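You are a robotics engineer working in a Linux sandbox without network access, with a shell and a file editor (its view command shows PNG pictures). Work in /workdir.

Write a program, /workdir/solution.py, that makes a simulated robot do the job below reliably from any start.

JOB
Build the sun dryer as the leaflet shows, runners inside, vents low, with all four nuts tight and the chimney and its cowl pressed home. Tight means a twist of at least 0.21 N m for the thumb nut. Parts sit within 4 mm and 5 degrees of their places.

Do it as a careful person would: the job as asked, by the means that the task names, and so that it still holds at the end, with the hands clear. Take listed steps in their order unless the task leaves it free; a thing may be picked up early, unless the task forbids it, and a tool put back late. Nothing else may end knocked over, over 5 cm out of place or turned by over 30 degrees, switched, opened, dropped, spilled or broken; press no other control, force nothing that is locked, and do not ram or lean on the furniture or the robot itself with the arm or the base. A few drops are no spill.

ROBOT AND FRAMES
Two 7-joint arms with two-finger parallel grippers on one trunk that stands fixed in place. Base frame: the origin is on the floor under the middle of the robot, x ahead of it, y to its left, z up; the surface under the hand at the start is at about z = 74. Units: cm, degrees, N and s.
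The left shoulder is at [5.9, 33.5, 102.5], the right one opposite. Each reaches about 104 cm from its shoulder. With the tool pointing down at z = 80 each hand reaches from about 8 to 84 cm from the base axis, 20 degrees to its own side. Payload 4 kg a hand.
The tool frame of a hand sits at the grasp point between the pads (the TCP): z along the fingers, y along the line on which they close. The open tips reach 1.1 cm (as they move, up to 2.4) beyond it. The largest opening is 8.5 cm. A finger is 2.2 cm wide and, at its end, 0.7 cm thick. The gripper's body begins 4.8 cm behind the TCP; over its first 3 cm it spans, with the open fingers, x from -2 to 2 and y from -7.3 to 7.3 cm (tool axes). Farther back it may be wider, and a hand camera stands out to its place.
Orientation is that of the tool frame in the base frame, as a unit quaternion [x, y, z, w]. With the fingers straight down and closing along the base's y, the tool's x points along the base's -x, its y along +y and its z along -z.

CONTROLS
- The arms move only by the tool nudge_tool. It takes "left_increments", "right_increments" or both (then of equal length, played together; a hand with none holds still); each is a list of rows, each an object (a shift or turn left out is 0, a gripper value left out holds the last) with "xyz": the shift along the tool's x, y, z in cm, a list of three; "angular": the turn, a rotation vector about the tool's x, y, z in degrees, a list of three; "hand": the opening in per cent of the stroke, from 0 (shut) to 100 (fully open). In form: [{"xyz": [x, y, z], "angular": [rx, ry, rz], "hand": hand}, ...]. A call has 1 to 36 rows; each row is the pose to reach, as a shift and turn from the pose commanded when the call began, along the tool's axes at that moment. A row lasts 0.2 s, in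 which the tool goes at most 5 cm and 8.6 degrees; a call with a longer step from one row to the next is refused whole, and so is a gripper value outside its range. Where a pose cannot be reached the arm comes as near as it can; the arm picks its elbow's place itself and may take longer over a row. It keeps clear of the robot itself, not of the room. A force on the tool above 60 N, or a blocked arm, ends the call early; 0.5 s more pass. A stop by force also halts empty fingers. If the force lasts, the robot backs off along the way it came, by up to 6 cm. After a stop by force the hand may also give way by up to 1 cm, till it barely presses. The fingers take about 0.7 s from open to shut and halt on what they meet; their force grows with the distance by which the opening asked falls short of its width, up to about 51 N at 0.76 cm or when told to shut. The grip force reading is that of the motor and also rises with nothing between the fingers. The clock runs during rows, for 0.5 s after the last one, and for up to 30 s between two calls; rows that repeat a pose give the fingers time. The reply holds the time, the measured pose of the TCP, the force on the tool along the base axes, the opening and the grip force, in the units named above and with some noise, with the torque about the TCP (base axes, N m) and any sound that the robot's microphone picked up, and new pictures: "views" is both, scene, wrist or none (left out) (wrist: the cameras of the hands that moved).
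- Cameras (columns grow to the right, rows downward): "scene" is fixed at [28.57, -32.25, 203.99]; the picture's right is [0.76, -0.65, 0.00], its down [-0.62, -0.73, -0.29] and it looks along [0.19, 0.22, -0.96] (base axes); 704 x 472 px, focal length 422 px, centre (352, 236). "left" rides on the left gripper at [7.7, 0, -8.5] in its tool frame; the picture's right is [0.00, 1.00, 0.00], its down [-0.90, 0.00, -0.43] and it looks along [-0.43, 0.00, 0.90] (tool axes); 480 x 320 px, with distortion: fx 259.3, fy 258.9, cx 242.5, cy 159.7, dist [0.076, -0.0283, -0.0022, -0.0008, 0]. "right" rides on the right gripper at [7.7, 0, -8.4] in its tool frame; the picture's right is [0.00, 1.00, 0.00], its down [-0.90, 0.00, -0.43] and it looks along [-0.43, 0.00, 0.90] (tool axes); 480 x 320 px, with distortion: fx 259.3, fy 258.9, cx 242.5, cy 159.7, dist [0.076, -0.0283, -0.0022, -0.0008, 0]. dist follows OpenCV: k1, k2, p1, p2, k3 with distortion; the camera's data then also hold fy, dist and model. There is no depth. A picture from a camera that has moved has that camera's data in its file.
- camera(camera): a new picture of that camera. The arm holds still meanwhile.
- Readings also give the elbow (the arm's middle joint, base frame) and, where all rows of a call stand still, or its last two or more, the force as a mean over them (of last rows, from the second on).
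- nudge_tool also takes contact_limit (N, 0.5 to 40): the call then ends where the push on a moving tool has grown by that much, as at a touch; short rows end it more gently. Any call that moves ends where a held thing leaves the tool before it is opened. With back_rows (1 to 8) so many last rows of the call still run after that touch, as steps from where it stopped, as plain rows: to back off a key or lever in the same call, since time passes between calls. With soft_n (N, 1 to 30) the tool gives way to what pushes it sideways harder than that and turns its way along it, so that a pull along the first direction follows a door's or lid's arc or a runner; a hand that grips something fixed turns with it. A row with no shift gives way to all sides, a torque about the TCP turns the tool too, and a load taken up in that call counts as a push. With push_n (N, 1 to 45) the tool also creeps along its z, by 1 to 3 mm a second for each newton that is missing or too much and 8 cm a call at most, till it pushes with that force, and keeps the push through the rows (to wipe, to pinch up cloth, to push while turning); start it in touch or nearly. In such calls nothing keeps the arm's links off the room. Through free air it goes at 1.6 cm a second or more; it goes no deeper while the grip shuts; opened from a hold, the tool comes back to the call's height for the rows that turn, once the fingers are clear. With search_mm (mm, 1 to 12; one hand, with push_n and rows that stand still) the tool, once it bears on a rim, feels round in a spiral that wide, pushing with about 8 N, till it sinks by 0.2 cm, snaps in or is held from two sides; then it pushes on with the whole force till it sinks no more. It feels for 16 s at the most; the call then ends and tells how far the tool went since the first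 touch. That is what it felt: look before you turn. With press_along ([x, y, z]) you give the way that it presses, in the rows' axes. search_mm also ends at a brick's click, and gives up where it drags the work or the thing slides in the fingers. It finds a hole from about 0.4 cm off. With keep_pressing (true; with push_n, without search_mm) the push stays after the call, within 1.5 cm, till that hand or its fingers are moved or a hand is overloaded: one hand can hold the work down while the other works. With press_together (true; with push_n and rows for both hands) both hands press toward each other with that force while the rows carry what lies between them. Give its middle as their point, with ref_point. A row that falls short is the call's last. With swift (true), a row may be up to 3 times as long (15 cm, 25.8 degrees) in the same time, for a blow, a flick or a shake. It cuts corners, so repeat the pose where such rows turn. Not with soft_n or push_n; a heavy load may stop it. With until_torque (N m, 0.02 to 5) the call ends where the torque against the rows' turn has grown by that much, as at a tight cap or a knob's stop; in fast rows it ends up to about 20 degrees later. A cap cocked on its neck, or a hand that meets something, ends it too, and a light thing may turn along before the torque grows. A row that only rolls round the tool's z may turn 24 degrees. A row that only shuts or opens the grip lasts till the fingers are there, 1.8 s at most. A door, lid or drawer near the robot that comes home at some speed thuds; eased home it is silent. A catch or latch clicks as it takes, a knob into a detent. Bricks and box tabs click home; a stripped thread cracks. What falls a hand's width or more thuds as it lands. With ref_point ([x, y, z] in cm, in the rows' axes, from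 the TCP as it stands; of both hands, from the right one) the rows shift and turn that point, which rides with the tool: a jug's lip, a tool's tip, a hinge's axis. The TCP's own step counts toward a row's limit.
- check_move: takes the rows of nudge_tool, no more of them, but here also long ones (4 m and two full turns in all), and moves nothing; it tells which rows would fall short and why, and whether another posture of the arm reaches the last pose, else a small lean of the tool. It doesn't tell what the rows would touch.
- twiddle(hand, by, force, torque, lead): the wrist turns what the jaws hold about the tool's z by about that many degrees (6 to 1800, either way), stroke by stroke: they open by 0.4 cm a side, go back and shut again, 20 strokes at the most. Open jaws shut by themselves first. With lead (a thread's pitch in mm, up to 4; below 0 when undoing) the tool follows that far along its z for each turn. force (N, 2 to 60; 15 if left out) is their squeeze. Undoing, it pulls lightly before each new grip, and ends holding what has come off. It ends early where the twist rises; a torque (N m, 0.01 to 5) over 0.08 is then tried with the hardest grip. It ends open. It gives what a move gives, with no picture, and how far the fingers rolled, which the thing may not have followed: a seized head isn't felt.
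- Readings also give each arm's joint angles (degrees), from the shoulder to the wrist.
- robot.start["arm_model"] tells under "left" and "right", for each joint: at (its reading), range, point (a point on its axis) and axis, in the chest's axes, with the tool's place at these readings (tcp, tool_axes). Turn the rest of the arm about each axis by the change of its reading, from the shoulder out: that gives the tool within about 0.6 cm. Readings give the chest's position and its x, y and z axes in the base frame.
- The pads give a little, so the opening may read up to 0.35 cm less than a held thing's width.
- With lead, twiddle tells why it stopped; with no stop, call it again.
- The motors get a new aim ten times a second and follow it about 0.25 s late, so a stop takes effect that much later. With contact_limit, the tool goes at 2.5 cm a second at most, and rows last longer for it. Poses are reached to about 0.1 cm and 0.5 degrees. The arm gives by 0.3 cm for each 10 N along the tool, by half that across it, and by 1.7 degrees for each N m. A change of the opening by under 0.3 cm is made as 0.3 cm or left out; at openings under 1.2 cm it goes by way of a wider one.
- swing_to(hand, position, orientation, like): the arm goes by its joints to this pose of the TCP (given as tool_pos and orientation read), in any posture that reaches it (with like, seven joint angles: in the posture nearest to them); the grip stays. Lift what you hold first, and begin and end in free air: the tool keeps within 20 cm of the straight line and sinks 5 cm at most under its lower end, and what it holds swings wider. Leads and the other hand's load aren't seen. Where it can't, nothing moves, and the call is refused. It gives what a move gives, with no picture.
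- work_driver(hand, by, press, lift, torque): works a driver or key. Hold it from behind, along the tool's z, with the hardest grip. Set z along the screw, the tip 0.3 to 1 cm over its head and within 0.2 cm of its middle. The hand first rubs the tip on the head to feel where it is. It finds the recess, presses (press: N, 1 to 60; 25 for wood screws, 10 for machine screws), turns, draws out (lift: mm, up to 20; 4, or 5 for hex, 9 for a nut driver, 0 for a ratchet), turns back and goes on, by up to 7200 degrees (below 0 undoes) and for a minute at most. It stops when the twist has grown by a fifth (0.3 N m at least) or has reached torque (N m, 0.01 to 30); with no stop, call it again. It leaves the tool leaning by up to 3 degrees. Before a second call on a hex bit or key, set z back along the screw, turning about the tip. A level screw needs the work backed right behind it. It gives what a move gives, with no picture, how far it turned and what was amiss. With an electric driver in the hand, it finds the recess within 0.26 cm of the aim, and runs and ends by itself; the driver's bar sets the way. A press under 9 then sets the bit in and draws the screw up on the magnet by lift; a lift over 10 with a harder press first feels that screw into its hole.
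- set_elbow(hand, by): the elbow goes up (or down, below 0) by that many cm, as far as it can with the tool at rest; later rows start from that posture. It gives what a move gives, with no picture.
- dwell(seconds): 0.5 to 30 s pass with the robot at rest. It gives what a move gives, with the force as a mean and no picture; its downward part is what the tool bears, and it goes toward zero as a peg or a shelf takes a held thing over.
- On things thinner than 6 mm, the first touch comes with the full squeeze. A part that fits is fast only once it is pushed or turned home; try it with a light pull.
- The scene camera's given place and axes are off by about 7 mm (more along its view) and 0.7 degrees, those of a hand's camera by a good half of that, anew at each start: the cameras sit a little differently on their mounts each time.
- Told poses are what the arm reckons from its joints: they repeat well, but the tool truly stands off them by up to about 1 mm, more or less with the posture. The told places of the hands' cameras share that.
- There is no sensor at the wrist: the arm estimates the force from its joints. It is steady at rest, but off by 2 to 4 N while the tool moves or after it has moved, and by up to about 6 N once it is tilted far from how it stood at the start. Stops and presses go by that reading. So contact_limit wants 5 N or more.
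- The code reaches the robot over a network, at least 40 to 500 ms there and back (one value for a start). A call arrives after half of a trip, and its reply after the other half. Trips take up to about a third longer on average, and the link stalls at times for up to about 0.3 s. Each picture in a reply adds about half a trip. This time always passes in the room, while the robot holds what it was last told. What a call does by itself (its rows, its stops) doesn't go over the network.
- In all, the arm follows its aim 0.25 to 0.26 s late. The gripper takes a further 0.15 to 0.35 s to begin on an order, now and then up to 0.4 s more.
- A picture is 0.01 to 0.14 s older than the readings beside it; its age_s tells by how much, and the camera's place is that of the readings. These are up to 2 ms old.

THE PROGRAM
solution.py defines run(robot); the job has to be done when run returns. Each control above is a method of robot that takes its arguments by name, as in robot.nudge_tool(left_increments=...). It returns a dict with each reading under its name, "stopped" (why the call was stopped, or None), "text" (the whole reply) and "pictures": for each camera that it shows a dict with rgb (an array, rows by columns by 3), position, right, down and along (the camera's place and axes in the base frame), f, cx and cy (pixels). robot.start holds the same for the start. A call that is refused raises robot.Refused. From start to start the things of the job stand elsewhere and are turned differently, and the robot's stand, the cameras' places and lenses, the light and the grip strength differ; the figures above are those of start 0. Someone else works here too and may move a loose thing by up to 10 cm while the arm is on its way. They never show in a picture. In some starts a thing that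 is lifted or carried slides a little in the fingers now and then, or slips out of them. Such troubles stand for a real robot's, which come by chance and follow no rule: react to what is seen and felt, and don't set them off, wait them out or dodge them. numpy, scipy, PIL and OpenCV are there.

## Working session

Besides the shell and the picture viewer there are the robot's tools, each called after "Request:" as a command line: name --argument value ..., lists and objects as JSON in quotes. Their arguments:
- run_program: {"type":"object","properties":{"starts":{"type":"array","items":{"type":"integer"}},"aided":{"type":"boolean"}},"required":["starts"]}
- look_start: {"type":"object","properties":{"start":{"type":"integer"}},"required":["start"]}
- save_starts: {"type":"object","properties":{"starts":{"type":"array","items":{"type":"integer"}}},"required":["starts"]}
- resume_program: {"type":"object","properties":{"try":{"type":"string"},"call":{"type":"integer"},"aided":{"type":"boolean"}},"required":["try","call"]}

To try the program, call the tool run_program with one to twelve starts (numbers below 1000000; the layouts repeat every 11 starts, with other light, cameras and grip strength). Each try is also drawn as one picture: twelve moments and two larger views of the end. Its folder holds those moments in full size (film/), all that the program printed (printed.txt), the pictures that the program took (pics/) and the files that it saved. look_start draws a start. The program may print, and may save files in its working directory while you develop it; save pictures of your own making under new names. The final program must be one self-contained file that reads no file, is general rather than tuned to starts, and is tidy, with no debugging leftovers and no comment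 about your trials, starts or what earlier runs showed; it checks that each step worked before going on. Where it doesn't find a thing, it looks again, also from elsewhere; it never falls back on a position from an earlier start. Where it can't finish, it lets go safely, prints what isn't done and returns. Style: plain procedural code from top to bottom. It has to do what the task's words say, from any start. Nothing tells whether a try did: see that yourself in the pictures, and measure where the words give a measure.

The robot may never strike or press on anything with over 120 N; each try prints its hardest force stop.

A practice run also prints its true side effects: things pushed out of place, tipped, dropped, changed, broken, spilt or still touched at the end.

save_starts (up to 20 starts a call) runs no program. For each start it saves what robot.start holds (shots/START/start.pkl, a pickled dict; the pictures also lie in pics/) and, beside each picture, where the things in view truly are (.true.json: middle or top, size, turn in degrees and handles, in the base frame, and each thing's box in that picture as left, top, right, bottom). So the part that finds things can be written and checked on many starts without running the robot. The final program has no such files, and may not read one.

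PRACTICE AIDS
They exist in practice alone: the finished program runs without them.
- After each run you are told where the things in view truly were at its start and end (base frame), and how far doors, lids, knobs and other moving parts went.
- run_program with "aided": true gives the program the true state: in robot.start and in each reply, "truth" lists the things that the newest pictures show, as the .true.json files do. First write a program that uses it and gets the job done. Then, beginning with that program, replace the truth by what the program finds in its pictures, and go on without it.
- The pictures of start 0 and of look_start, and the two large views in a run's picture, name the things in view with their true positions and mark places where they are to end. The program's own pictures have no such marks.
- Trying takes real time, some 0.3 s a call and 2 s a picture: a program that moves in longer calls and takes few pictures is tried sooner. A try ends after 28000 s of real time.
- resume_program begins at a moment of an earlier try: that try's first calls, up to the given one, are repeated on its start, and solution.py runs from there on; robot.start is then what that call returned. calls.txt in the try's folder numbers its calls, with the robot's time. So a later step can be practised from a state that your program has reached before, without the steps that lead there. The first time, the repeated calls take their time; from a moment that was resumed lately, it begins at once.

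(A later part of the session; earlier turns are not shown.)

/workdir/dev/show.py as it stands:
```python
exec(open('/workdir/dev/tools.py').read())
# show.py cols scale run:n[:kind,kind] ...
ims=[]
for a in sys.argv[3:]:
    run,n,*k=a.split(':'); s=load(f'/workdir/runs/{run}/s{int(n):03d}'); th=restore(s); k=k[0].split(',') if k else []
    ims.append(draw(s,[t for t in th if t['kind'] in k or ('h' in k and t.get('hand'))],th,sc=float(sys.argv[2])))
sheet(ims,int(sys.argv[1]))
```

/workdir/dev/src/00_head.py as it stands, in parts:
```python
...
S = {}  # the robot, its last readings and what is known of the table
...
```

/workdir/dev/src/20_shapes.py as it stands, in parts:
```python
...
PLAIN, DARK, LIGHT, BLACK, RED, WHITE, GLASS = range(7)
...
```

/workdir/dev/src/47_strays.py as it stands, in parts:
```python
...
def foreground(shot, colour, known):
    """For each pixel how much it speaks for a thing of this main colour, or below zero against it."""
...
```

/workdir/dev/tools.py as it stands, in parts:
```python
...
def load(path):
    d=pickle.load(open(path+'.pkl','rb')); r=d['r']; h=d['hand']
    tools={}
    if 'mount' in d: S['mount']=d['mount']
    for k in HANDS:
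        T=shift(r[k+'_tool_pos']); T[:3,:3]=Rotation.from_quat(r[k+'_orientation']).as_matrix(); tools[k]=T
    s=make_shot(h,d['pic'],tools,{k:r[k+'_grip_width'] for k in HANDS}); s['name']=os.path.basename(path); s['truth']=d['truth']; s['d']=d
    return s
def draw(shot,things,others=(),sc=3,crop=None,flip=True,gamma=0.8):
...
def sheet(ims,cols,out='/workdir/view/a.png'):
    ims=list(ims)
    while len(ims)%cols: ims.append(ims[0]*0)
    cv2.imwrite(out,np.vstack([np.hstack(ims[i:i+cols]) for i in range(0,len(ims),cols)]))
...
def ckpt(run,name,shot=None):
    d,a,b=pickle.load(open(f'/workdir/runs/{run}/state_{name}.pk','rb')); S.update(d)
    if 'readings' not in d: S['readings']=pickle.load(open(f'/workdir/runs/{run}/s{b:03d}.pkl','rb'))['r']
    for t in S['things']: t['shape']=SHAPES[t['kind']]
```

View /workdir/view/a.png

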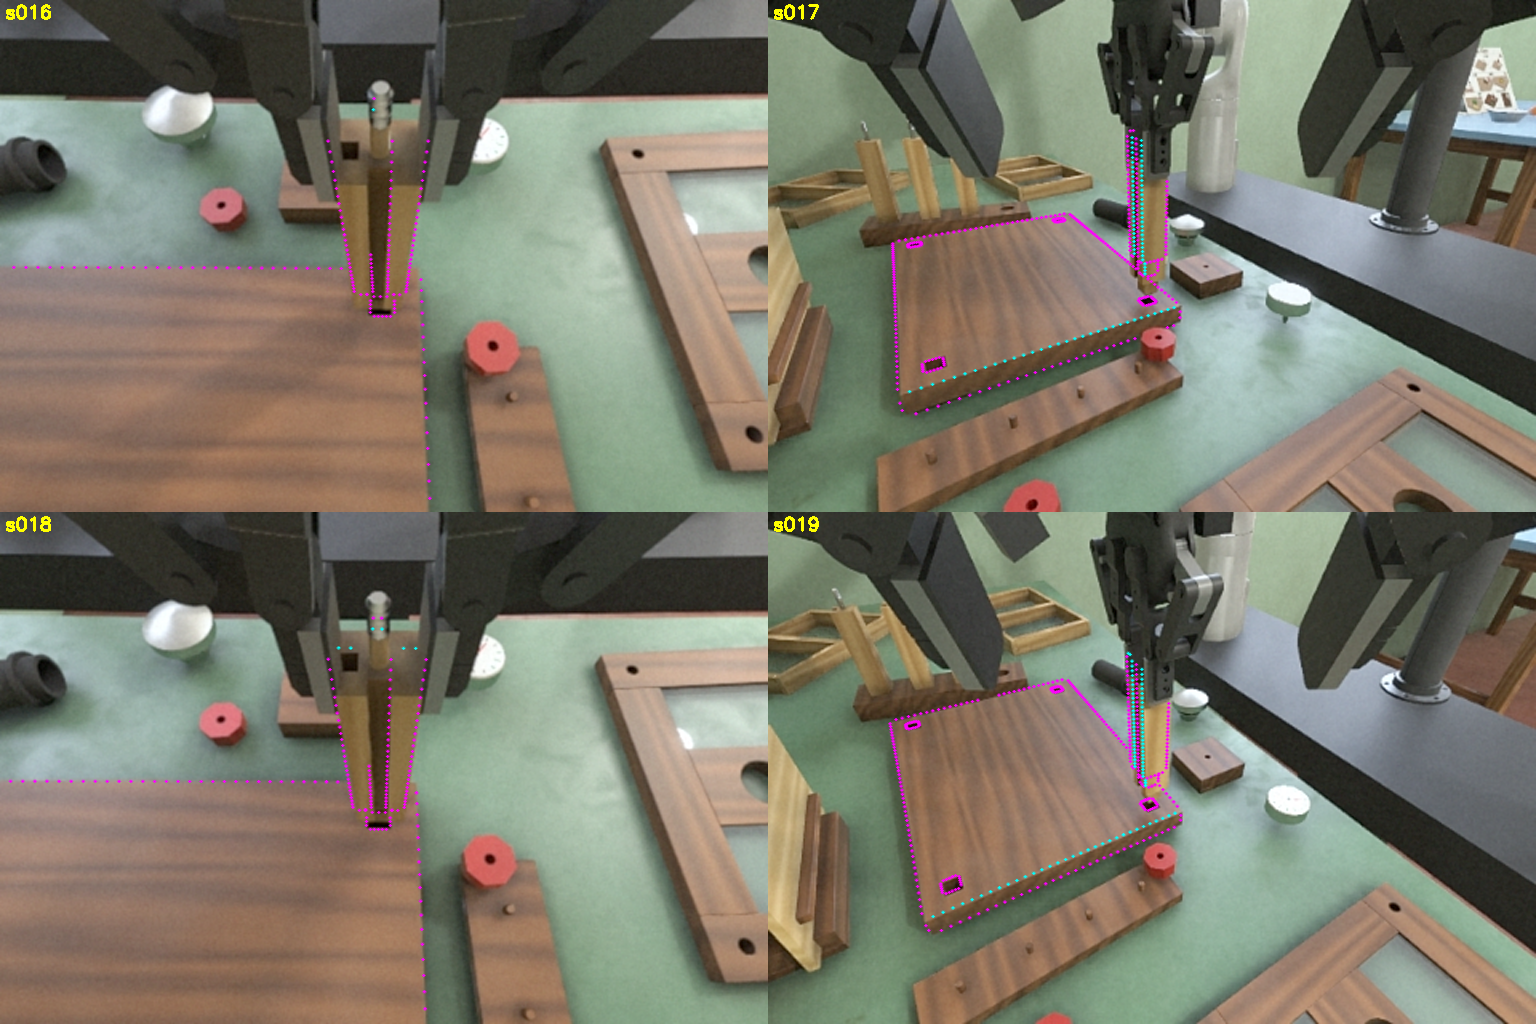

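```bash
cd /workdir; grep -m3 -o "search_mm.*" runs/027_start51/log.txt | sed 's/.*q=\[[^]]*\]//' | cut -c1-400;  grep -h -o "search_mm.*" runs/02[3-7]*/log.txt | sed -E 's/.*q=\[[^]]*\]//; s/[0-9.]+/N/g' | sort | uniq -c | cut -c1-300; grep -E '^(thermo|nut|block)' runs/027_start52/log.txt; grep -E 'photo' runs/027_start52/log.txt > /tmp/ph; grep -vE '^#.*\] *$' runs/027_start52/log.txt | sed -n '/CHECKPOINT 7/,$p' | grep -E 'photo|TROUBLE|stray|LOST|FOUND|second|pre-grasp|PLAN|CHECK' | cut -c1-150 | sed -n '/was not where/,$p' | grep -B3 -A3 -E 'TROUBLE' | head -70
```

```text
  the right tool went since the first touch: [0.08, -0.15, -0.03]
  the right tool went since the first touch: [0.09, -0.17, -0.02]
  the right tool went since the first touch: [0.03, -0.14, -0.03]
      2   the left tool went since the first touch: [-N, N, -N]
      1   the left tool went since the first touch: [N, N, -N]
      1   the right tool went since the first touch: [-N, N, -N]
      8   the right tool went since the first touch: [N, -N, -N]
      7   the right tool went since the first touch: [N, -N, N]
     13   the right tool went since the first touch: [N, N, -N]
      5   the right tool went since the first touch: [N, N, N]
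      1  stopped in row N (left hand): it sank and bears again, or is held from two sides; the commanded pose is now the measured one the left tool went since the first touch: [-N, -N, -N]
      5  stopped in row N (left hand): it sank and bears again, or is held from two sides; the commanded pose is now the measured one the left tool went since the first touch: [-N, N, -N]
      1  stopped in row N (left hand): it sank and bears again, or is held from two sides; the commanded pose is now the measured one the left tool went since the first touch: [-N, N, -N] heard: snap
      2  stopped in row N (left hand): it sank and bears again, or is held from two sides; the commanded pose is now the measured one the left tool went since the first touch: [N, -N, -N]
      1  stopped in row N (left hand): it sank and bears again, or is held from two sides; the commanded pose is now the measured one the left tool went since the first touch: [N, N, -N]
      1  stopped in row N (left hand): it sank and bears again, or is held from two sides; the commanded pose is now the measured one the left tool went since the first touch: [N, N, -N] heard: snap
      2  stopped in row N (right hand): it sank and bears again, or is held from two sides; the commanded pose is now the measured one the right tool went since the first touch: [-N, -N, -N]
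      1  stopped in row N (right hand): it sank and bears again, or is held from two sides; the commanded pose is now the measured one the right tool went since the first touch: [-N, -N, N]
      1  stopped in row N (right hand): it sank and bears again, or is held from two sides; the commanded pose is now the measured one the right tool went since the first touch: [-N, N, -N]
      1  stopped in row N (right hand): it sank and bears again, or is held from two sides; the commanded pose is now the measured one the right tool went since the first touch: [N, N, -N]
nut stand [45.43 15.35 74.  ] yaw 10.3 tip 0.0 seen 0.90 
block [29.41  4.12 74.  ] yaw 17.1 tip 0.0 seen 0.95 
nut [66.48 17.48 74.  ] yaw -12.9 tip 0.0 seen 0.95 
nut [54.69 27.18 74.  ] yaw 7.8 tip 0.0 seen 0.94 
nut [78.66 17.   74.  ] yaw 0.9 tip 0.0 seen 0.93 
nut [32.51 10.8  74.  ] yaw -1.4 tip 0.0 seen 0.67 
thermometer [81.05 13.25 74.14] yaw -1.4 tip 47.0 seen 0.56 
nut seen 0.89 [40.99  6.21 89.11]
nut seen 0.91 [ 42.33 -20.11  89.17]
nut seen 0.85 [59.31  7.28 89.08]
nut seen 0.89 [ 60.7  -19.08  89.15]
TROUBLE the nut was not where it had been
PLAN nut transfer left 1.8 slant 15 (2.7, 4.2, 0.75, 0.8)
#317 photo left s085
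pre-grasp nut 0.76 42.0 [-0.03 -0.09 -0.   -0.    0.    5.99]
--
PLAN nut pick_to_hand_over right 1.2 slant 0 (2.7, 4.2, 0.75, 0.8)
#345 photo right s089
pre-grasp nut 0.78 60.0 [ 0.02  0.02  0.    0.01  0.   -0.98]
TROUBLE the fingers met something on their way to the nut
PLAN nut pick_to_hand_over left 1.4 slant 0 (2.7, 4.2, 0.75, 0.8)
#351 photo left s090
pre-grasp nut 0.81 60.0 [-0.01 -0.05  0.    0.02  0.   -0.57]
TROUBLE the fingers met something on their way to the nut
PLAN nut pick_to_hand_over left 1.6 slant 0 (2.7, 4.2, 0.75, 0.8)
#357 photo left s091
pre-grasp nut 0.81 60.0 [ 0.04  0.04  0.   -0.   -0.02 -0.39]
--
#442 photo left s106
stray thermometer 7 12.7 ['0.30/-47/76', '0.28/-55/90', '0.31/-57/90', '0.30/-57/103', '0.27/-58/69'] [0. 0. 0.] 74
LOST thermometer 7 0.26 [81.05 13.25 74.14] tip 47 False
TROUBLE the thermometer was not where it had been
#446 photo left s107
#448 photo left s108
#450 photo left s109
--
#492 photo right s128
stray thermometer 5 0.4 ['0.34/-13/113', '0.26/-15/47', '0.30/-17/67', '0.27/-16/47', '0.31/-21/112'] [0. 0. 0.] 74
LOST thermometer 5 0.44 [81.18 12.59 74.14] tip 48 True
TROUBLE no thermometer is to be found
#495 photo left s129
#497 photo left s130
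#499 photo left s131
--
#541 photo right s150
stray thermometer 5 0.4 ['0.29/-12/90', '0.34/-17/113', '0.28/-20/144', '0.24/-19/47', '0.25/-20/70'] [0. 0. 0.] 74
LOST thermometer 5 0.36 [81.31 12.95 74.13] tip 48 True
TROUBLE no thermometer is to be found
#544 photo left s151
#546 photo left s152
#548 photo left s153
--
#590 photo right s172
stray thermometer 5 0.4 ['0.39/-6/114', '0.29/-12/90', '0.32/-18/110', '0.28/-17/73', '0.26/-17/47'] [0. 0. 0.] 74
LOST thermometer 5 0.32 [81.14 12.87 74.14] tip 48 True
TROUBLE no thermometer is to be found
#593 photo left s173
#595 photo left s174
#597 photo left s175
--
#646 photo right s197
stray thermometer 5 1.0 ['0.42/7/32', '0.33/-1/68', '0.34/-3/48', '0.29/-1/47', '0.32/-4/32'] [ 43.55 -12.83  84.9 ] 74
LOST thermometer 5 0.38 [81.25 13.66 74.13] tip 48 True
TROUBLE no thermometer is to be found
#650 photo left s198
#652 photo left s199
#654 photo left s200
--
#703 photo right s221
stray thermometer 5 0.4 ['0.40/-9/104', '0.29/-12/90', '0.34/-14/111', '0.27/-17/71', '0.25/-17/47'] [0. 0. 0.] 74
LOST thermometer 5 0.27 [85.12 10.96 74.73] tip 47 True
TROUBLE no thermometer is to be found
#706 photo left s222
#708 photo left s223
#710 photo left s224
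--
#763 photo right s248
stray thermometer 5 1.0 ['0.40/19/47', '0.30/-4/90', '0.33/-6/69', '0.31/-5/32', '0.31/-7/90'] [ 47.2  -11.29  87.6 ] 74
LOST thermometer 5 0.24 [85.29 11.02 74.61] tip 47 True
TROUBLE no thermometer is to be found
#767 photo left s249
```

```bash
cd /workdir; grep -h -B16 'SURVEY DONE' runs/027_start52/log.txt | grep stray | cut -c1-200; python3 dev/show.py 4 0.8 027_start52:1 027_start52:2 027_start52:4 027_start52:5 027_start52:89 027_start52:90 027_start52:91 027_start52:107 027_start52:108 027_start52:109 027_start52:110 027_start52:111
```

```text
stray thermometer 14 0.6 ['0.47/14/47', '0.42/13/90', '0.39/3/90', '0.40/1/74', '0.35/2/90'] [87.72 11.7  74.72] 74
```

View /workdir/view/a.png

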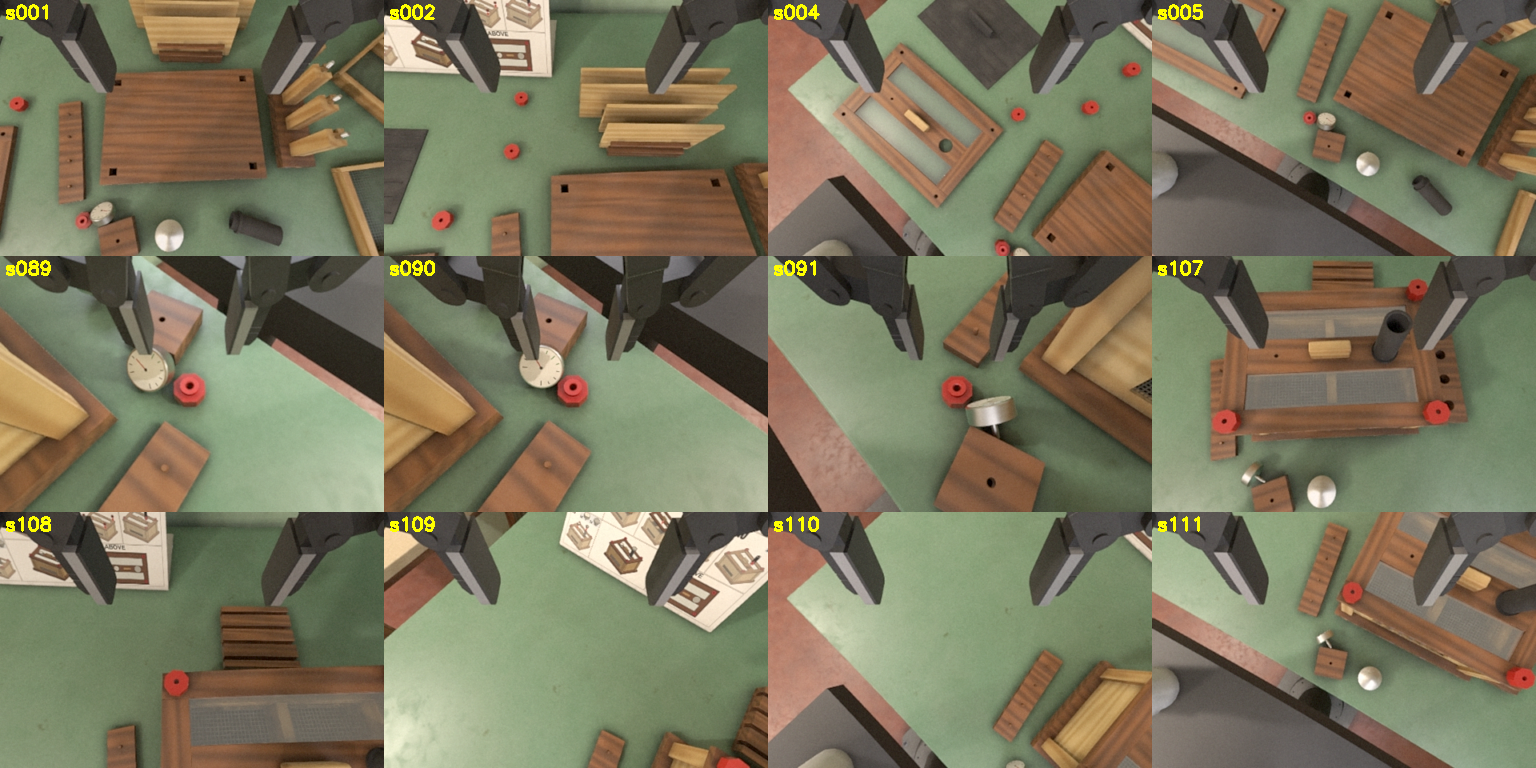

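```bash
cd /workdir; grep -E '^leaflet' runs/02[1-7]*/log.txt | awk -F'[_/]' '{n=$3; sub("start","",n); print n%11, $0}' | sort -n | cut -c1-110 | awk '{print $1,$3,$4,$5,$6,$7,$8,$9,$10,$11,$12}' | column -c 200; cat > dev/t.py <<'E'
from plan_all import *
ckpt('027_start52','0'); things=S['things']; known=[t for t in things if t['kind']!='thermometer']
shots=[load('/workdir/runs/027_start52/s%03d'%n) for n in (1,2,3,5,8,9)]
ims=[]
for s in shots:
    f=foreground(s,WHITE,known); ims.append(draw(s,[t for t in things if t['kind'] in('leaflet','thermometer')],things,sc=0.8))
    g=np.clip(128+127*f,0,255).astype(np.uint8)[::-1,::-1]; ims.append(cv2.cvtColor(cv2.resize(g,(384,256)),cv2.COLOR_GRAY2BGR))
sheet(ims,4)
E
cd dev; timeout 550 python3 t.py
```

```text
bash: column: command not found
```

View /workdir/view/a.png

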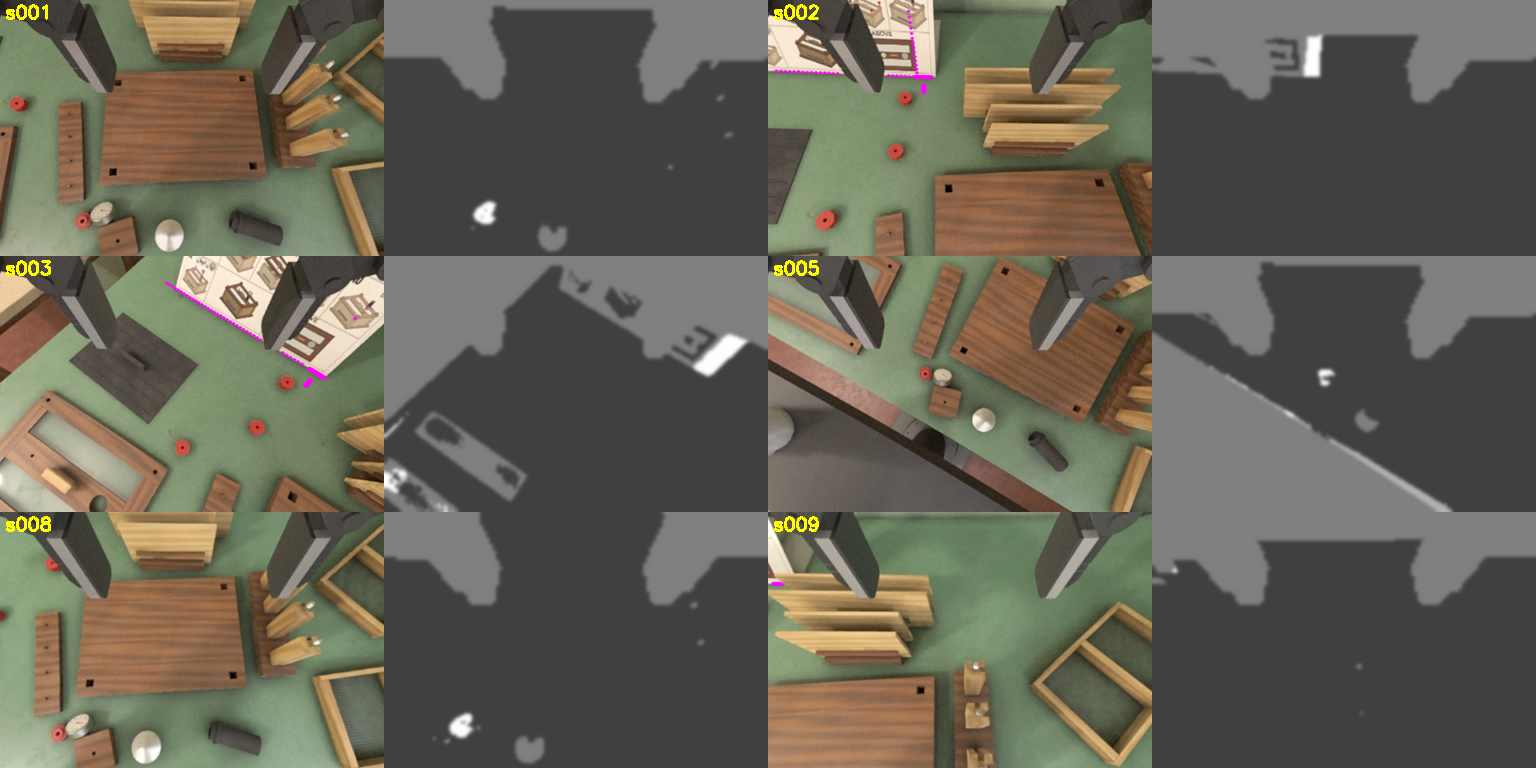

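```bash
cd /workdir; wc -l dev/src/*; cat dev/build.sh
```

```text
    26 dev/src/00_head.py
    65 dev/src/10_poses.py
   118 dev/src/20_shapes.py
   140 dev/src/30_models.py
   190 dev/src/40_vision.py
   202 dev/src/45_search.py
    94 dev/src/47_strays.py
   336 dev/src/50_arm.py
   214 dev/src/60_survey.py
   252 dev/src/65_grasps.py
   171 dev/src/70_handling.py
   185 dev/src/75_placing.py
    55 dev/src/77_sliding.py
   191 dev/src/80_steps.py
  2239 total
#!/bin/bash
# build.sh [main.py] : sources (+ debug + a dev main); without a main the log lines are stripped
cd /workdir
if [ -n "$1" ]; then cat dev/src/*.py dev/debug.py "$@" > solution.py; else cat dev/src/*.py | grep -vE '^\s*log\(' > solution.py; fi
python3 -c "compile(open('/workdir/solution.py').read(),'s','exec')"
```

```bash
cd /workdir; cat dev/src/70_handling*
```

```text
# ---------------------------------------------------------------- taking and handing over

IN_FINGERS = (0.3, 0.02, 0.3, 0.15, 2, 0.15)  # how far a thing may be from where it was gripped


def look_before_grasp(hand, thing, grasp):
    """Hovers at the grasp and takes a shot."""
    pick = as_taken(thing) @ grasp.pose
    behind = shift(3.4 * way_out(thing, pick)) @ pick
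    hover, _ = overhead(hand, behind, behind[2, 3] + (8.6 if thing["kind"] in FLAT_PARTS else 3.6), None)
    if hover is None:
        raise Trouble(f"the {thing['kind']} is out of reach")
    roomy = (width for width in (FULL_OPENING, 6.5) if all(clearance(hand, raised(hover, up), width) > 1.5 for up in (0, 4, 8)))
    travel(hand, hover, next(roomy, grasp.opening))
    return photo(hand)


def grip(hand, thing, grasp):
    """Closes the fingers on the thing, which has just been measured."""
    aim = as_taken(thing) @ grasp.pose
    goal, back = shift((where(thing) - as_taken(thing))[:3, 3] * [1, 1, 0]) @ aim, way_out(thing, aim)
    down = aim @ shift(0, max(room_beside(hand, thing, grasp))[1], 0)
    move(hand, shift(3.4 * back) @ down, step=1.5, width=grasp.opening)
    if move(hand, down, step=0.45, contact_limit=9) and apart(tool_pose(hand), down)[0] > 0.4:
        move(hand, shift(4 * back) @ tool_pose(hand))
        raise Trouble(f"the fingers met something on their way to the {thing['kind']}")
    if apart(tool_pose(hand), goal)[0] > 0.12:
        move(hand, goal, step=0.3)
    off = inv(tool_pose(hand)) @ goal
    gripped = set_opening(hand, 0)
    if not grasp.width - 0.4 < gripped < grasp.opening - 2 * grasp.play + 0.3:
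        set_opening(hand, grasp.opening)
        move(hand, shift(4 * back) @ tool_pose(hand))
        raise Trouble(f"the fingers closed to {gripped} cm on the {thing['kind']}")
    thing.update(hand=hand, pose=twist(untwist(off) * [1, 0, 1, 0, 1, 0]) @ inv(grasp.settled), width=grasp.width, watched=[])


def draw_rack_nearer(wall):
    """If the other walls are hard to reach, slides and turns their rack a little by the wall that is held."""
    rack, hand = wall["rack"], wall["hand"]
    load = [thing for thing in S["things"] if thing.get("rack") is rack and thing is not wall] + [rack]
    if len(load) < 2 or rack.get("drawn"):
        return
    centre, choices = rack["pose"][:3, 3], []
    for pull, yaw in itertools.product((0, 1.5, 3), range(-20, 21, 5)):
        moves = [shift(centre - share * pull * X) @ turn(Z, share * yaw) @ shift(-centre) for share in (0.5, 1)]
        last = {**load[-2], "pose": shift(0.7, 0, 0) @ moves[1] @ load[-2]["pose"]}
        cost = min(pick_cost(side, last, grasp) for side in HANDS for grasp in grasps(last["kind"]))
        cost += (pull > 0 or yaw != 0) * (2 + pull / 4 + abs(yaw) / 20)
        choices.append((cost + 0.2 * strain(hand, [step @ tool_pose(hand) for step in moves]), moves))
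    for cost, moves in sorted(choices, key=lambda choice: choice[0]):
        if cost == np.inf or np.allclose(moves[1], np.eye(4)):
            return
        if all(gap_between(step @ where(a), a["shape"], where(b), b["shape"]) > 0.8
               for step in moves for a in load + [wall] for b in without(S["things"], load + [wall])):
            before = tool_pose(hand)
            move(hand, moves[1] @ before, step=0.25, degrees=1.2, contact_limit=15)
            for thing in load:
                thing.update(pose=tool_pose(hand) @ inv(before) @ thing["pose"], drawn=True)
            return


def lift(thing, floor):
    """Lifts a thing that has been gripped clear of the height at which it lay."""
    racked = "rack" in thing
    if racked and thing["kind"] != "post":
        draw_rack_nearer(thing)
    thing["taken from"] = where(thing), thing.pop("rack", None)
    rise = 3.6 * where(thing)[:3, 2] if racked else (3.6 + max(0, floor - lowest_point(thing))) * Z
    move(thing["hand"], shift(rise) @ tool_pose(thing["hand"]), step=0.9)
    check_grip(thing)


def still_held(thing):
    return opening_of(thing["hand"]) > thing["width"] - 0.35


def check_grip(thing):
    if not still_held(thing):
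        raise Trouble(f"the {thing['kind']} has left the fingers")


def pick_up(thing, hand, grasp):
    """Measures the thing from close by and, if it is where it was taken to be, grips and lifts it."""
    thing["failed"] = thing.get("failed", []) + [(hand, grasp)]
    shots, expected = [look_before_grasp(hand, thing, grasp)], thing["pose"]
    measure(shots, thing)
    log('pre-grasp',thing['kind'],'%.2f'%thing['seen'],thing['shown'],untwist(inv(expected)@thing['pose'])*K6)
    if thing["seen"] < (0.8 if "wall" in thing["kind"] else 0.65):
        thing["pose"] = expected
        shots += filter(None, [look_at([thing], middle_of([thing]), [hand], (22, 30), (45, 60), shots)])
        measure(shots, thing)
        log('second look %.2f'%thing['seen'],thing['shown'],untwist(inv(expected)@thing['pose'])*K6)
        if thing["seen"] < 0.6:
            thing["pose"] = expected
            find_again(thing, middle_of([thing]), shots)
            raise Trouble(f"the {thing['kind']} was not where it had been")
        look_before_grasp(hand, thing, grasp)
    turned = apart(thing["pose"], expected)[1]
    if turned > 45 or pick_cost(hand, thing, grasp) == np.inf or room_to_take(hand, thing, grasp) < 0.05:
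        thing["failed"].pop()
        raise Trouble(f"the {thing['kind']} has to be taken in another way")
    floor, S["heard"] = lowest_point(thing), ""
    grip(hand, thing, grasp)
    thing["failed"].pop()
    lift(thing, floor)


def follow_slide(shots, thing):
    """Finds how the thing sits in the fingers, even if it has slid or turned; a stray wall may be the other way round."""
    pads = shift(0, 0, finger_tip(thing["width"]) - 1)
    others = without(S["things"], [thing])
    middle = shift(0, 0, WALL_HEIGHT / 2)
    flips = [0 * X, X, Y, Z] if "stray" in thing and "wall" in thing["kind"] else [0 * X]
    trials = []
    for pitch, x, z in itertools.product(sorted(range(-42, 43, 7), key=abs), (0, -0.8, 0.8), (0, 0.8, -0.8)):
        for flip in flips:
            pose = shift(x, 0, z) @ pads @ turn(Y, pitch) @ inv(pads) @ thing["pose"] @ middle @ turn(flip, 180) @ inv(middle)
            trials.append({**thing, "pose": pose})
            fit(shots, [([trials[-1]], IN_FINGERS)], others, (10, 7, 4, 3, 2, 1.5))
        if trials[0]["seen"] > 0.75 or (abs(pitch) > 7 and max(trial["seen"] for trial in trials) > 0.7):
            break
    thing.update(max(trials, key=lambda trial: merit(trial) + 6 * (trial is trials[0])))


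def hand_over(thing, task):
    """Passes the thing to the other hand in the air, for a grasp that is of more use."""
    giver, taker, hold = thing["hand"], OTHER[thing["hand"]], inv(thing["pose"])
    way = exchange(thing, giver, hold, thing["width"], takeovers(thing, task))
    if not way:
        raise Trouble(f"the {thing['kind']} cannot be handed over")
    grasp = way[2]
    log('HANDOVER',thing['kind'],giver,'%.1f'%way[0],angle(hold[:3,2],grasp.pose[:3,2]))
    if not parked(taker):
        park(taker)
    travel(giver, meeting(thing, giver, hold, thing["width"], grasp)[1] @ hold)
    check_grip(thing)
    if thing["kind"] not in SMALL_PARTS:
        follow_slide([photo(giver), *filter(None, [look_at([thing], middle_of([thing]), [taker], dips=(0, 25, 50))])], thing)
        log('shown %.2f'%thing['seen'],untwist(thing['pose']@hold)*K6)
        if apart(inv(thing["pose"]), hold)[0] > 1.5 or apart(inv(thing["pose"]), hold)[1] > 12:
            return
    travel(taker, where(thing) @ grasp.pose @ shift(0, 0, -STANDOFF), FULL_OPENING, make_way=False)
    log('' if (before:=thing["pose"]) is not None else '',end='')
    fit([photo(taker)], [([thing], (0.3, 0.3, 0.3, 0.5, 1.5, 0.5))], S["things"], (9, 7, 5, 3, 2, 1.5))
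    log('offered %.2f'%thing['seen'],thing['shown'],untwist(thing['pose']@inv(before))*K6)
    check_grip(thing)
    width = thing["width"]
    try:
        grip(taker, thing, grasp)
    except Trouble:
        move(taker, tool_pose(taker) @ shift(0, 0, -STANDOFF))
        raise
    set_opening(giver, width + SPARE)
    move(giver, tool_pose(giver) @ shift(0, 0, -4), step=1.0)
    move(giver, tool_pose(giver) @ shift(0, 0, 4 - STANDOFF))
    check_grip(thing)
    park(giver)


def withdraw(hand, width):
    set_opening(hand, width)
    move(hand, shift(-2 * tool_pose(hand)[:3, 2] + 3 * Z) @ tool_pose(hand), step=1.5)


def let_go(thing):
    hand = thing["hand"]
    thing.update(pose=where(thing), hand=None)
    withdraw(hand, thing["width"] + SPARE)
```

```bash
cd /workdir; cat dev/src/75_placing*
```

```text
# ---------------------------------------------------------------- placing

HOVER = 3.0  # how far over its entry a part is held to be measured
DRYER = (0.1, 0.1, 0.04, 0.05, 0.05, 0.3)
SEATED = 0.25  # how far above its place a part may end
PROUD = {"nut": 0.55, "chimney": 0.2, "cowl": 0.15}  # how far above it these rest till they are turned or pressed home
NUT_TORQUE, NUT_TIGHT, THREAD_PITCH, PRESS_FORCE = 0.4, 0.28, 0.1, 45


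def measure_dryer(shots, groups):
    """Measures where the dryer stands, as the first shot's hand reckons it, together with other groups of things."""
    fit(shots, [(built(), DRYER)] + groups, S["things"], (8, 6, 4, 3, 2, 1.5), (0.1, 0.1, 0.1, 0.2, 0.2, 0.2))
    if share_seen(built()) < 0.4:
        log('dryer seen',share_seen(built()))
        find_dryer_again(shots)
        raise Trouble("the dryer was not where it had been")


def measure_in_hand(thing, host, target):
    """Measures how the thing sits in the fingers and where the dryer stands, with the other hand looking on."""
    hand = thing["hand"]
    shots = [photo(hand)]
    if thing["kind"] != "nut":
        middle = (middle_of([thing]) + target[:3, 3]) / 2
        shots += filter(None, [look_at([thing, host], middle, [OTHER[hand]], dips=(25, 40, 55), taken=thing["watched"])])
        thing["watched"] += shots[1:]
    check_grip(thing)
    inner = [part for part in built() if part["kind"] in INNER_PARTS]
    for shot in shots:
        shot["disregard"] = built() if shot is shots[0] and len(shots) > 1 and thing["kind"] in FLAT_PARTS else inner
    expected = thing["pose"]
    log('' if (before:=(thing["pose"], host["pose"])) else '',end='')
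    follow_slide(shots, thing)
    measure_dryer(shots, [([thing], IN_FINGERS)] + [([host], (0.05, 0.05, 0.03, 0.3, 0.3, 0.2))] * (host is not S["base"]))
    log('in hand',len(shots),'%.2f'%thing['seen'],thing['shown'],untwist(thing['pose']@inv(before[0]))*K6,'host %.2f all %.2f'%(host['seen'],share_seen(built())),untwist(inv(before[1])@host['pose'])*K6)
    if thing["seen"] < 0.45 and thing["shown"] > 40:
        raise Trouble(f"it is not to be seen how the {thing['kind']} sits in the fingers")
    if apart(thing["pose"], expected)[1] > 12:
        raise Trouble(f"the {thing['kind']} has turned in the fingers")


def has_swung(thing):
    """Whether a large part has caught and turned in the fingers, as the other hand sees it. It will then keep off that end."""
    if thing["kind"] in ("post", *SMALL_PARTS) or not thing["watched"]:
        return False
    shot, before, upright = photo(OTHER[thing["hand"]]), thing["pose"], where(thing)[:3, 2]
    shot["wobble"] = thing["watched"][-1]["wobble"]
    follow_slide([shot], thing)
    log('peek %.2f'%thing['seen'],untwist(thing['pose']@inv(before))*K6)
    if thing["seen"] < 0.5 or apart(thing["pose"], before)[1] < 1.4:
        thing["pose"] = before
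        return False
    thing["aside"] = shift(0.1 * unit((where(thing)[:3, 2] - upright) * [1, 1, 0])) @ thing.get("aside", np.eye(4))
    return True


def height_over(thing, target):
    return (where(thing) - target)[2, 3]


def pressing(hand, force):
    return {"push_n": force, "press_along": (tool_pose(hand)[:3, :3].T @ -Z).tolist()}


def press(hand, force, rows=2, **options):
    command("nudge_tool", **{hand + "_increments": [{}] * rows}, **pressing(hand, force), **options)


def lower(thing, target, entry):
    """Lowers the thing into its place; a small one feels for the way in if it catches."""
    hand = thing["hand"]
    goal = thing.get("aside", np.eye(4)) @ target @ inv(thing["pose"])
    caught = move(hand, raised(goal, entry + 0.5), step=0.5, contact_limit=9)
    caught = caught or move(hand, raised(goal, max(entry - 1.3, 0.1)), step=0.2, contact_limit=7) or has_swung(thing)
    if not caught and move(hand, raised(goal, -0.1), step=0.5, contact_limit=9) and height_over(thing, target) > 1:
        move(hand, raised(goal, -0.1), step=0.3, contact_limit=7)
    check_grip(thing)
    log('lowered',caught,untwist(inv(target)@where(thing))*K6)
    if height_over(thing, target) > SEATED and thing["kind"] in ("post", *SMALL_PARTS):
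        press(hand, 14, search_mm=3)
        log('searched',untwist(inv(target)@where(thing))*K6)
    if height_over(thing, target) > SEATED:
        move(hand, raised(tool_pose(hand), entry + HOVER - height_over(thing, target)), step=1.0)
        raise Trouble(f"the {thing['kind']} did not go in")


def sits_at(thing, target):
    """Whether the thing has been found in this place; it then counts as built in."""
    kind = thing["kind"]
    near = (np.abs(thing["pose"] - target)[:3, 3] < (0.35, 0.35, 0.65 if kind in FLAT_PARTS else 0.35)).all()
    if near and tipped(thing) < 3 and (kind in SMALL_PARTS or apart(thing["pose"], target)[1] < 5):
        thing.update(placed=True, pose=frame(np.r_[thing["pose"][:2, 3], target[2, 3]], Z, thing["pose"][:3, 0]))
        thing.update({"proud": PROUD[kind]} if kind in PROUD else {})
    return thing.get("placed", False)


def confirm(thing, target, hand, least_seen=0.5):
    """Checks in a picture or two that the thing, out of the fingers, sits in its place."""
    shots = [photo(hand)]
    for _ in range(2):
        thing["pose"] = target @ turn(Z, heading(inv(target) @ thing["pose"]))
        fit(shots, [([thing], (0.2, 0.2, 0.2, 1, 1, 2))], S["things"], (6, 4, 3, 2, 1.5))
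        log('placed %.2f'%thing['seen'],thing['kind'],thing['shown'],untwist(inv(target)@where(thing))*K6)
        if thing["seen"] > least_seen and sits_at(thing, target):
            return True
        shots += filter(None, [look_at([thing], middle_of([thing]), [hand], (22, 30), (45, 60), shots)])
    return False


def reach_down(point, width):
    """Brings the better placed hand, fingers down, to where its finger tips are at the point. Gives that hand."""
    options = []
    for hand, yaw in itertools.product(HANDS, range(0, 360, 30)):
        pose = shift(point + finger_tip(width) * Z) @ turn(Z, yaw) @ DOWN
        cost = strain(hand, [pose, raised(pose, -3)])
        if cost < np.inf and not crosses(hand, pose):
            roll = best_posture(hand, pose)[0][6] - reading(hand, "joint angles")[6]
            options.append((cost + apart(pose, tool_pose(hand))[0] / 20 + abs(roll) / 90, hand, pose))
    if not options:
        raise Trouble("the place is out of reach from above")
    _, hand, pose = min(options, key=lambda option: option[0])
    if not parked(OTHER[hand]):
        park(OTHER[hand])
    travel(hand, pose, width)
    return hand


def bears_twist(hand):
    """Grips hard and turns on in small steps. Says whether the nut holds against that as a tight one does."""
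    idle = command("dwell", seconds=0.5)[hand + "_wrist_torque"][2]
    set_opening(hand, 0)
    step = {hand + "_increments": [{"angular": [0, 0, 3]}] * 4}
    return any(command("nudge_tool", **step)[hand + "_wrist_torque"][2] - idle > NUT_TIGHT for _ in range(4))


def spin_nut(hand, nut, degrees):
    """Turns the nut by up to so many degrees and keeps count of them. Gives the reason if it stopped early."""
    sign = int(np.sign(degrees))
    torque = NUT_TORQUE if sign > 0 else 2 * NUT_TORQUE
    reply = command("twiddle", hand=hand, by=degrees, lead=10 * sign * THREAD_PITCH, torque=torque)
    nut["turned"] = nut.get("turned", 0) + sign * abs(reply["fingers rolled"])
    return reply["stopped"]


def tighten(nut):
    """Turns a nut that has been set on its stud, from straight above, till it bears the twist."""
    width = GRIPS["nut"][2]
    hand = reach_down(nut["pose"][:3, 3] + 4 * Z, width + SPARE)
    measure_dryer([photo(hand)], [([nut], (0.1, 0.1, 0.1, 0.1, 0.1, 20))])
    log('nut seen %.2f'%nut['seen'],nut['pose'][:3,3])
    goal = frame(nut["pose"][:3, 3] + (0.45 + finger_tip(width)) * Z, -Z, tool_pose(hand)[:3, 0])
    if move(hand, goal, step=0.45, contact_limit=9):
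        withdraw(hand, width + SPARE)
        raise Trouble("the fingers met something on their way to the nut")
    for _ in range(6):
        stopped = spin_nut(hand, nut, 1080)
        if opening_of(hand) < width - 0.5:
            nut.update(placed=False, turned=0)
            break
        if stopped and bears_twist(hand):
            if nut["turned"] > 0.6 * 360 * nut["proud"] / THREAD_PITCH:
                nut["pose"] = raised(frame(nut["pose"][:3, 3], Z, tool_pose(hand)[:3, 0]), -nut.pop("proud"))
                break
            spin_nut(hand, nut, -360)  # it bound too early, so it sits askew on the thread
    withdraw(hand, width + SPARE)
    if "proud" in nut:
        raise Trouble("the nut did not come tight")


def press_home(thing):
    """Presses on a push fit from above, with a finger on either side of its middle, till it is heard to snap in."""
    if "snap" not in S["heard"]:
        top = apply(thing["pose"], thing["shape"]["points"])[:, 2].max()
        hand = reach_down(np.r_[thing["pose"][:2, 3], top + 2.5], 2.1)
        above = tool_pose(hand)
        if not move(hand, raised(above, -4.5), step=0.3, contact_limit=6):
            thing["placed"] = False
        elif "snap" not in S["heard"]:
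            press(hand, PRESS_FORCE, rows=8)
        follow(hand, [above, raised(above, 3)])
    if "snap" not in S["heard"]:
        raise Trouble(f"the {thing['kind']} did not snap in")
    thing["pose"] = raised(thing["pose"], -thing.pop("proud"))
```

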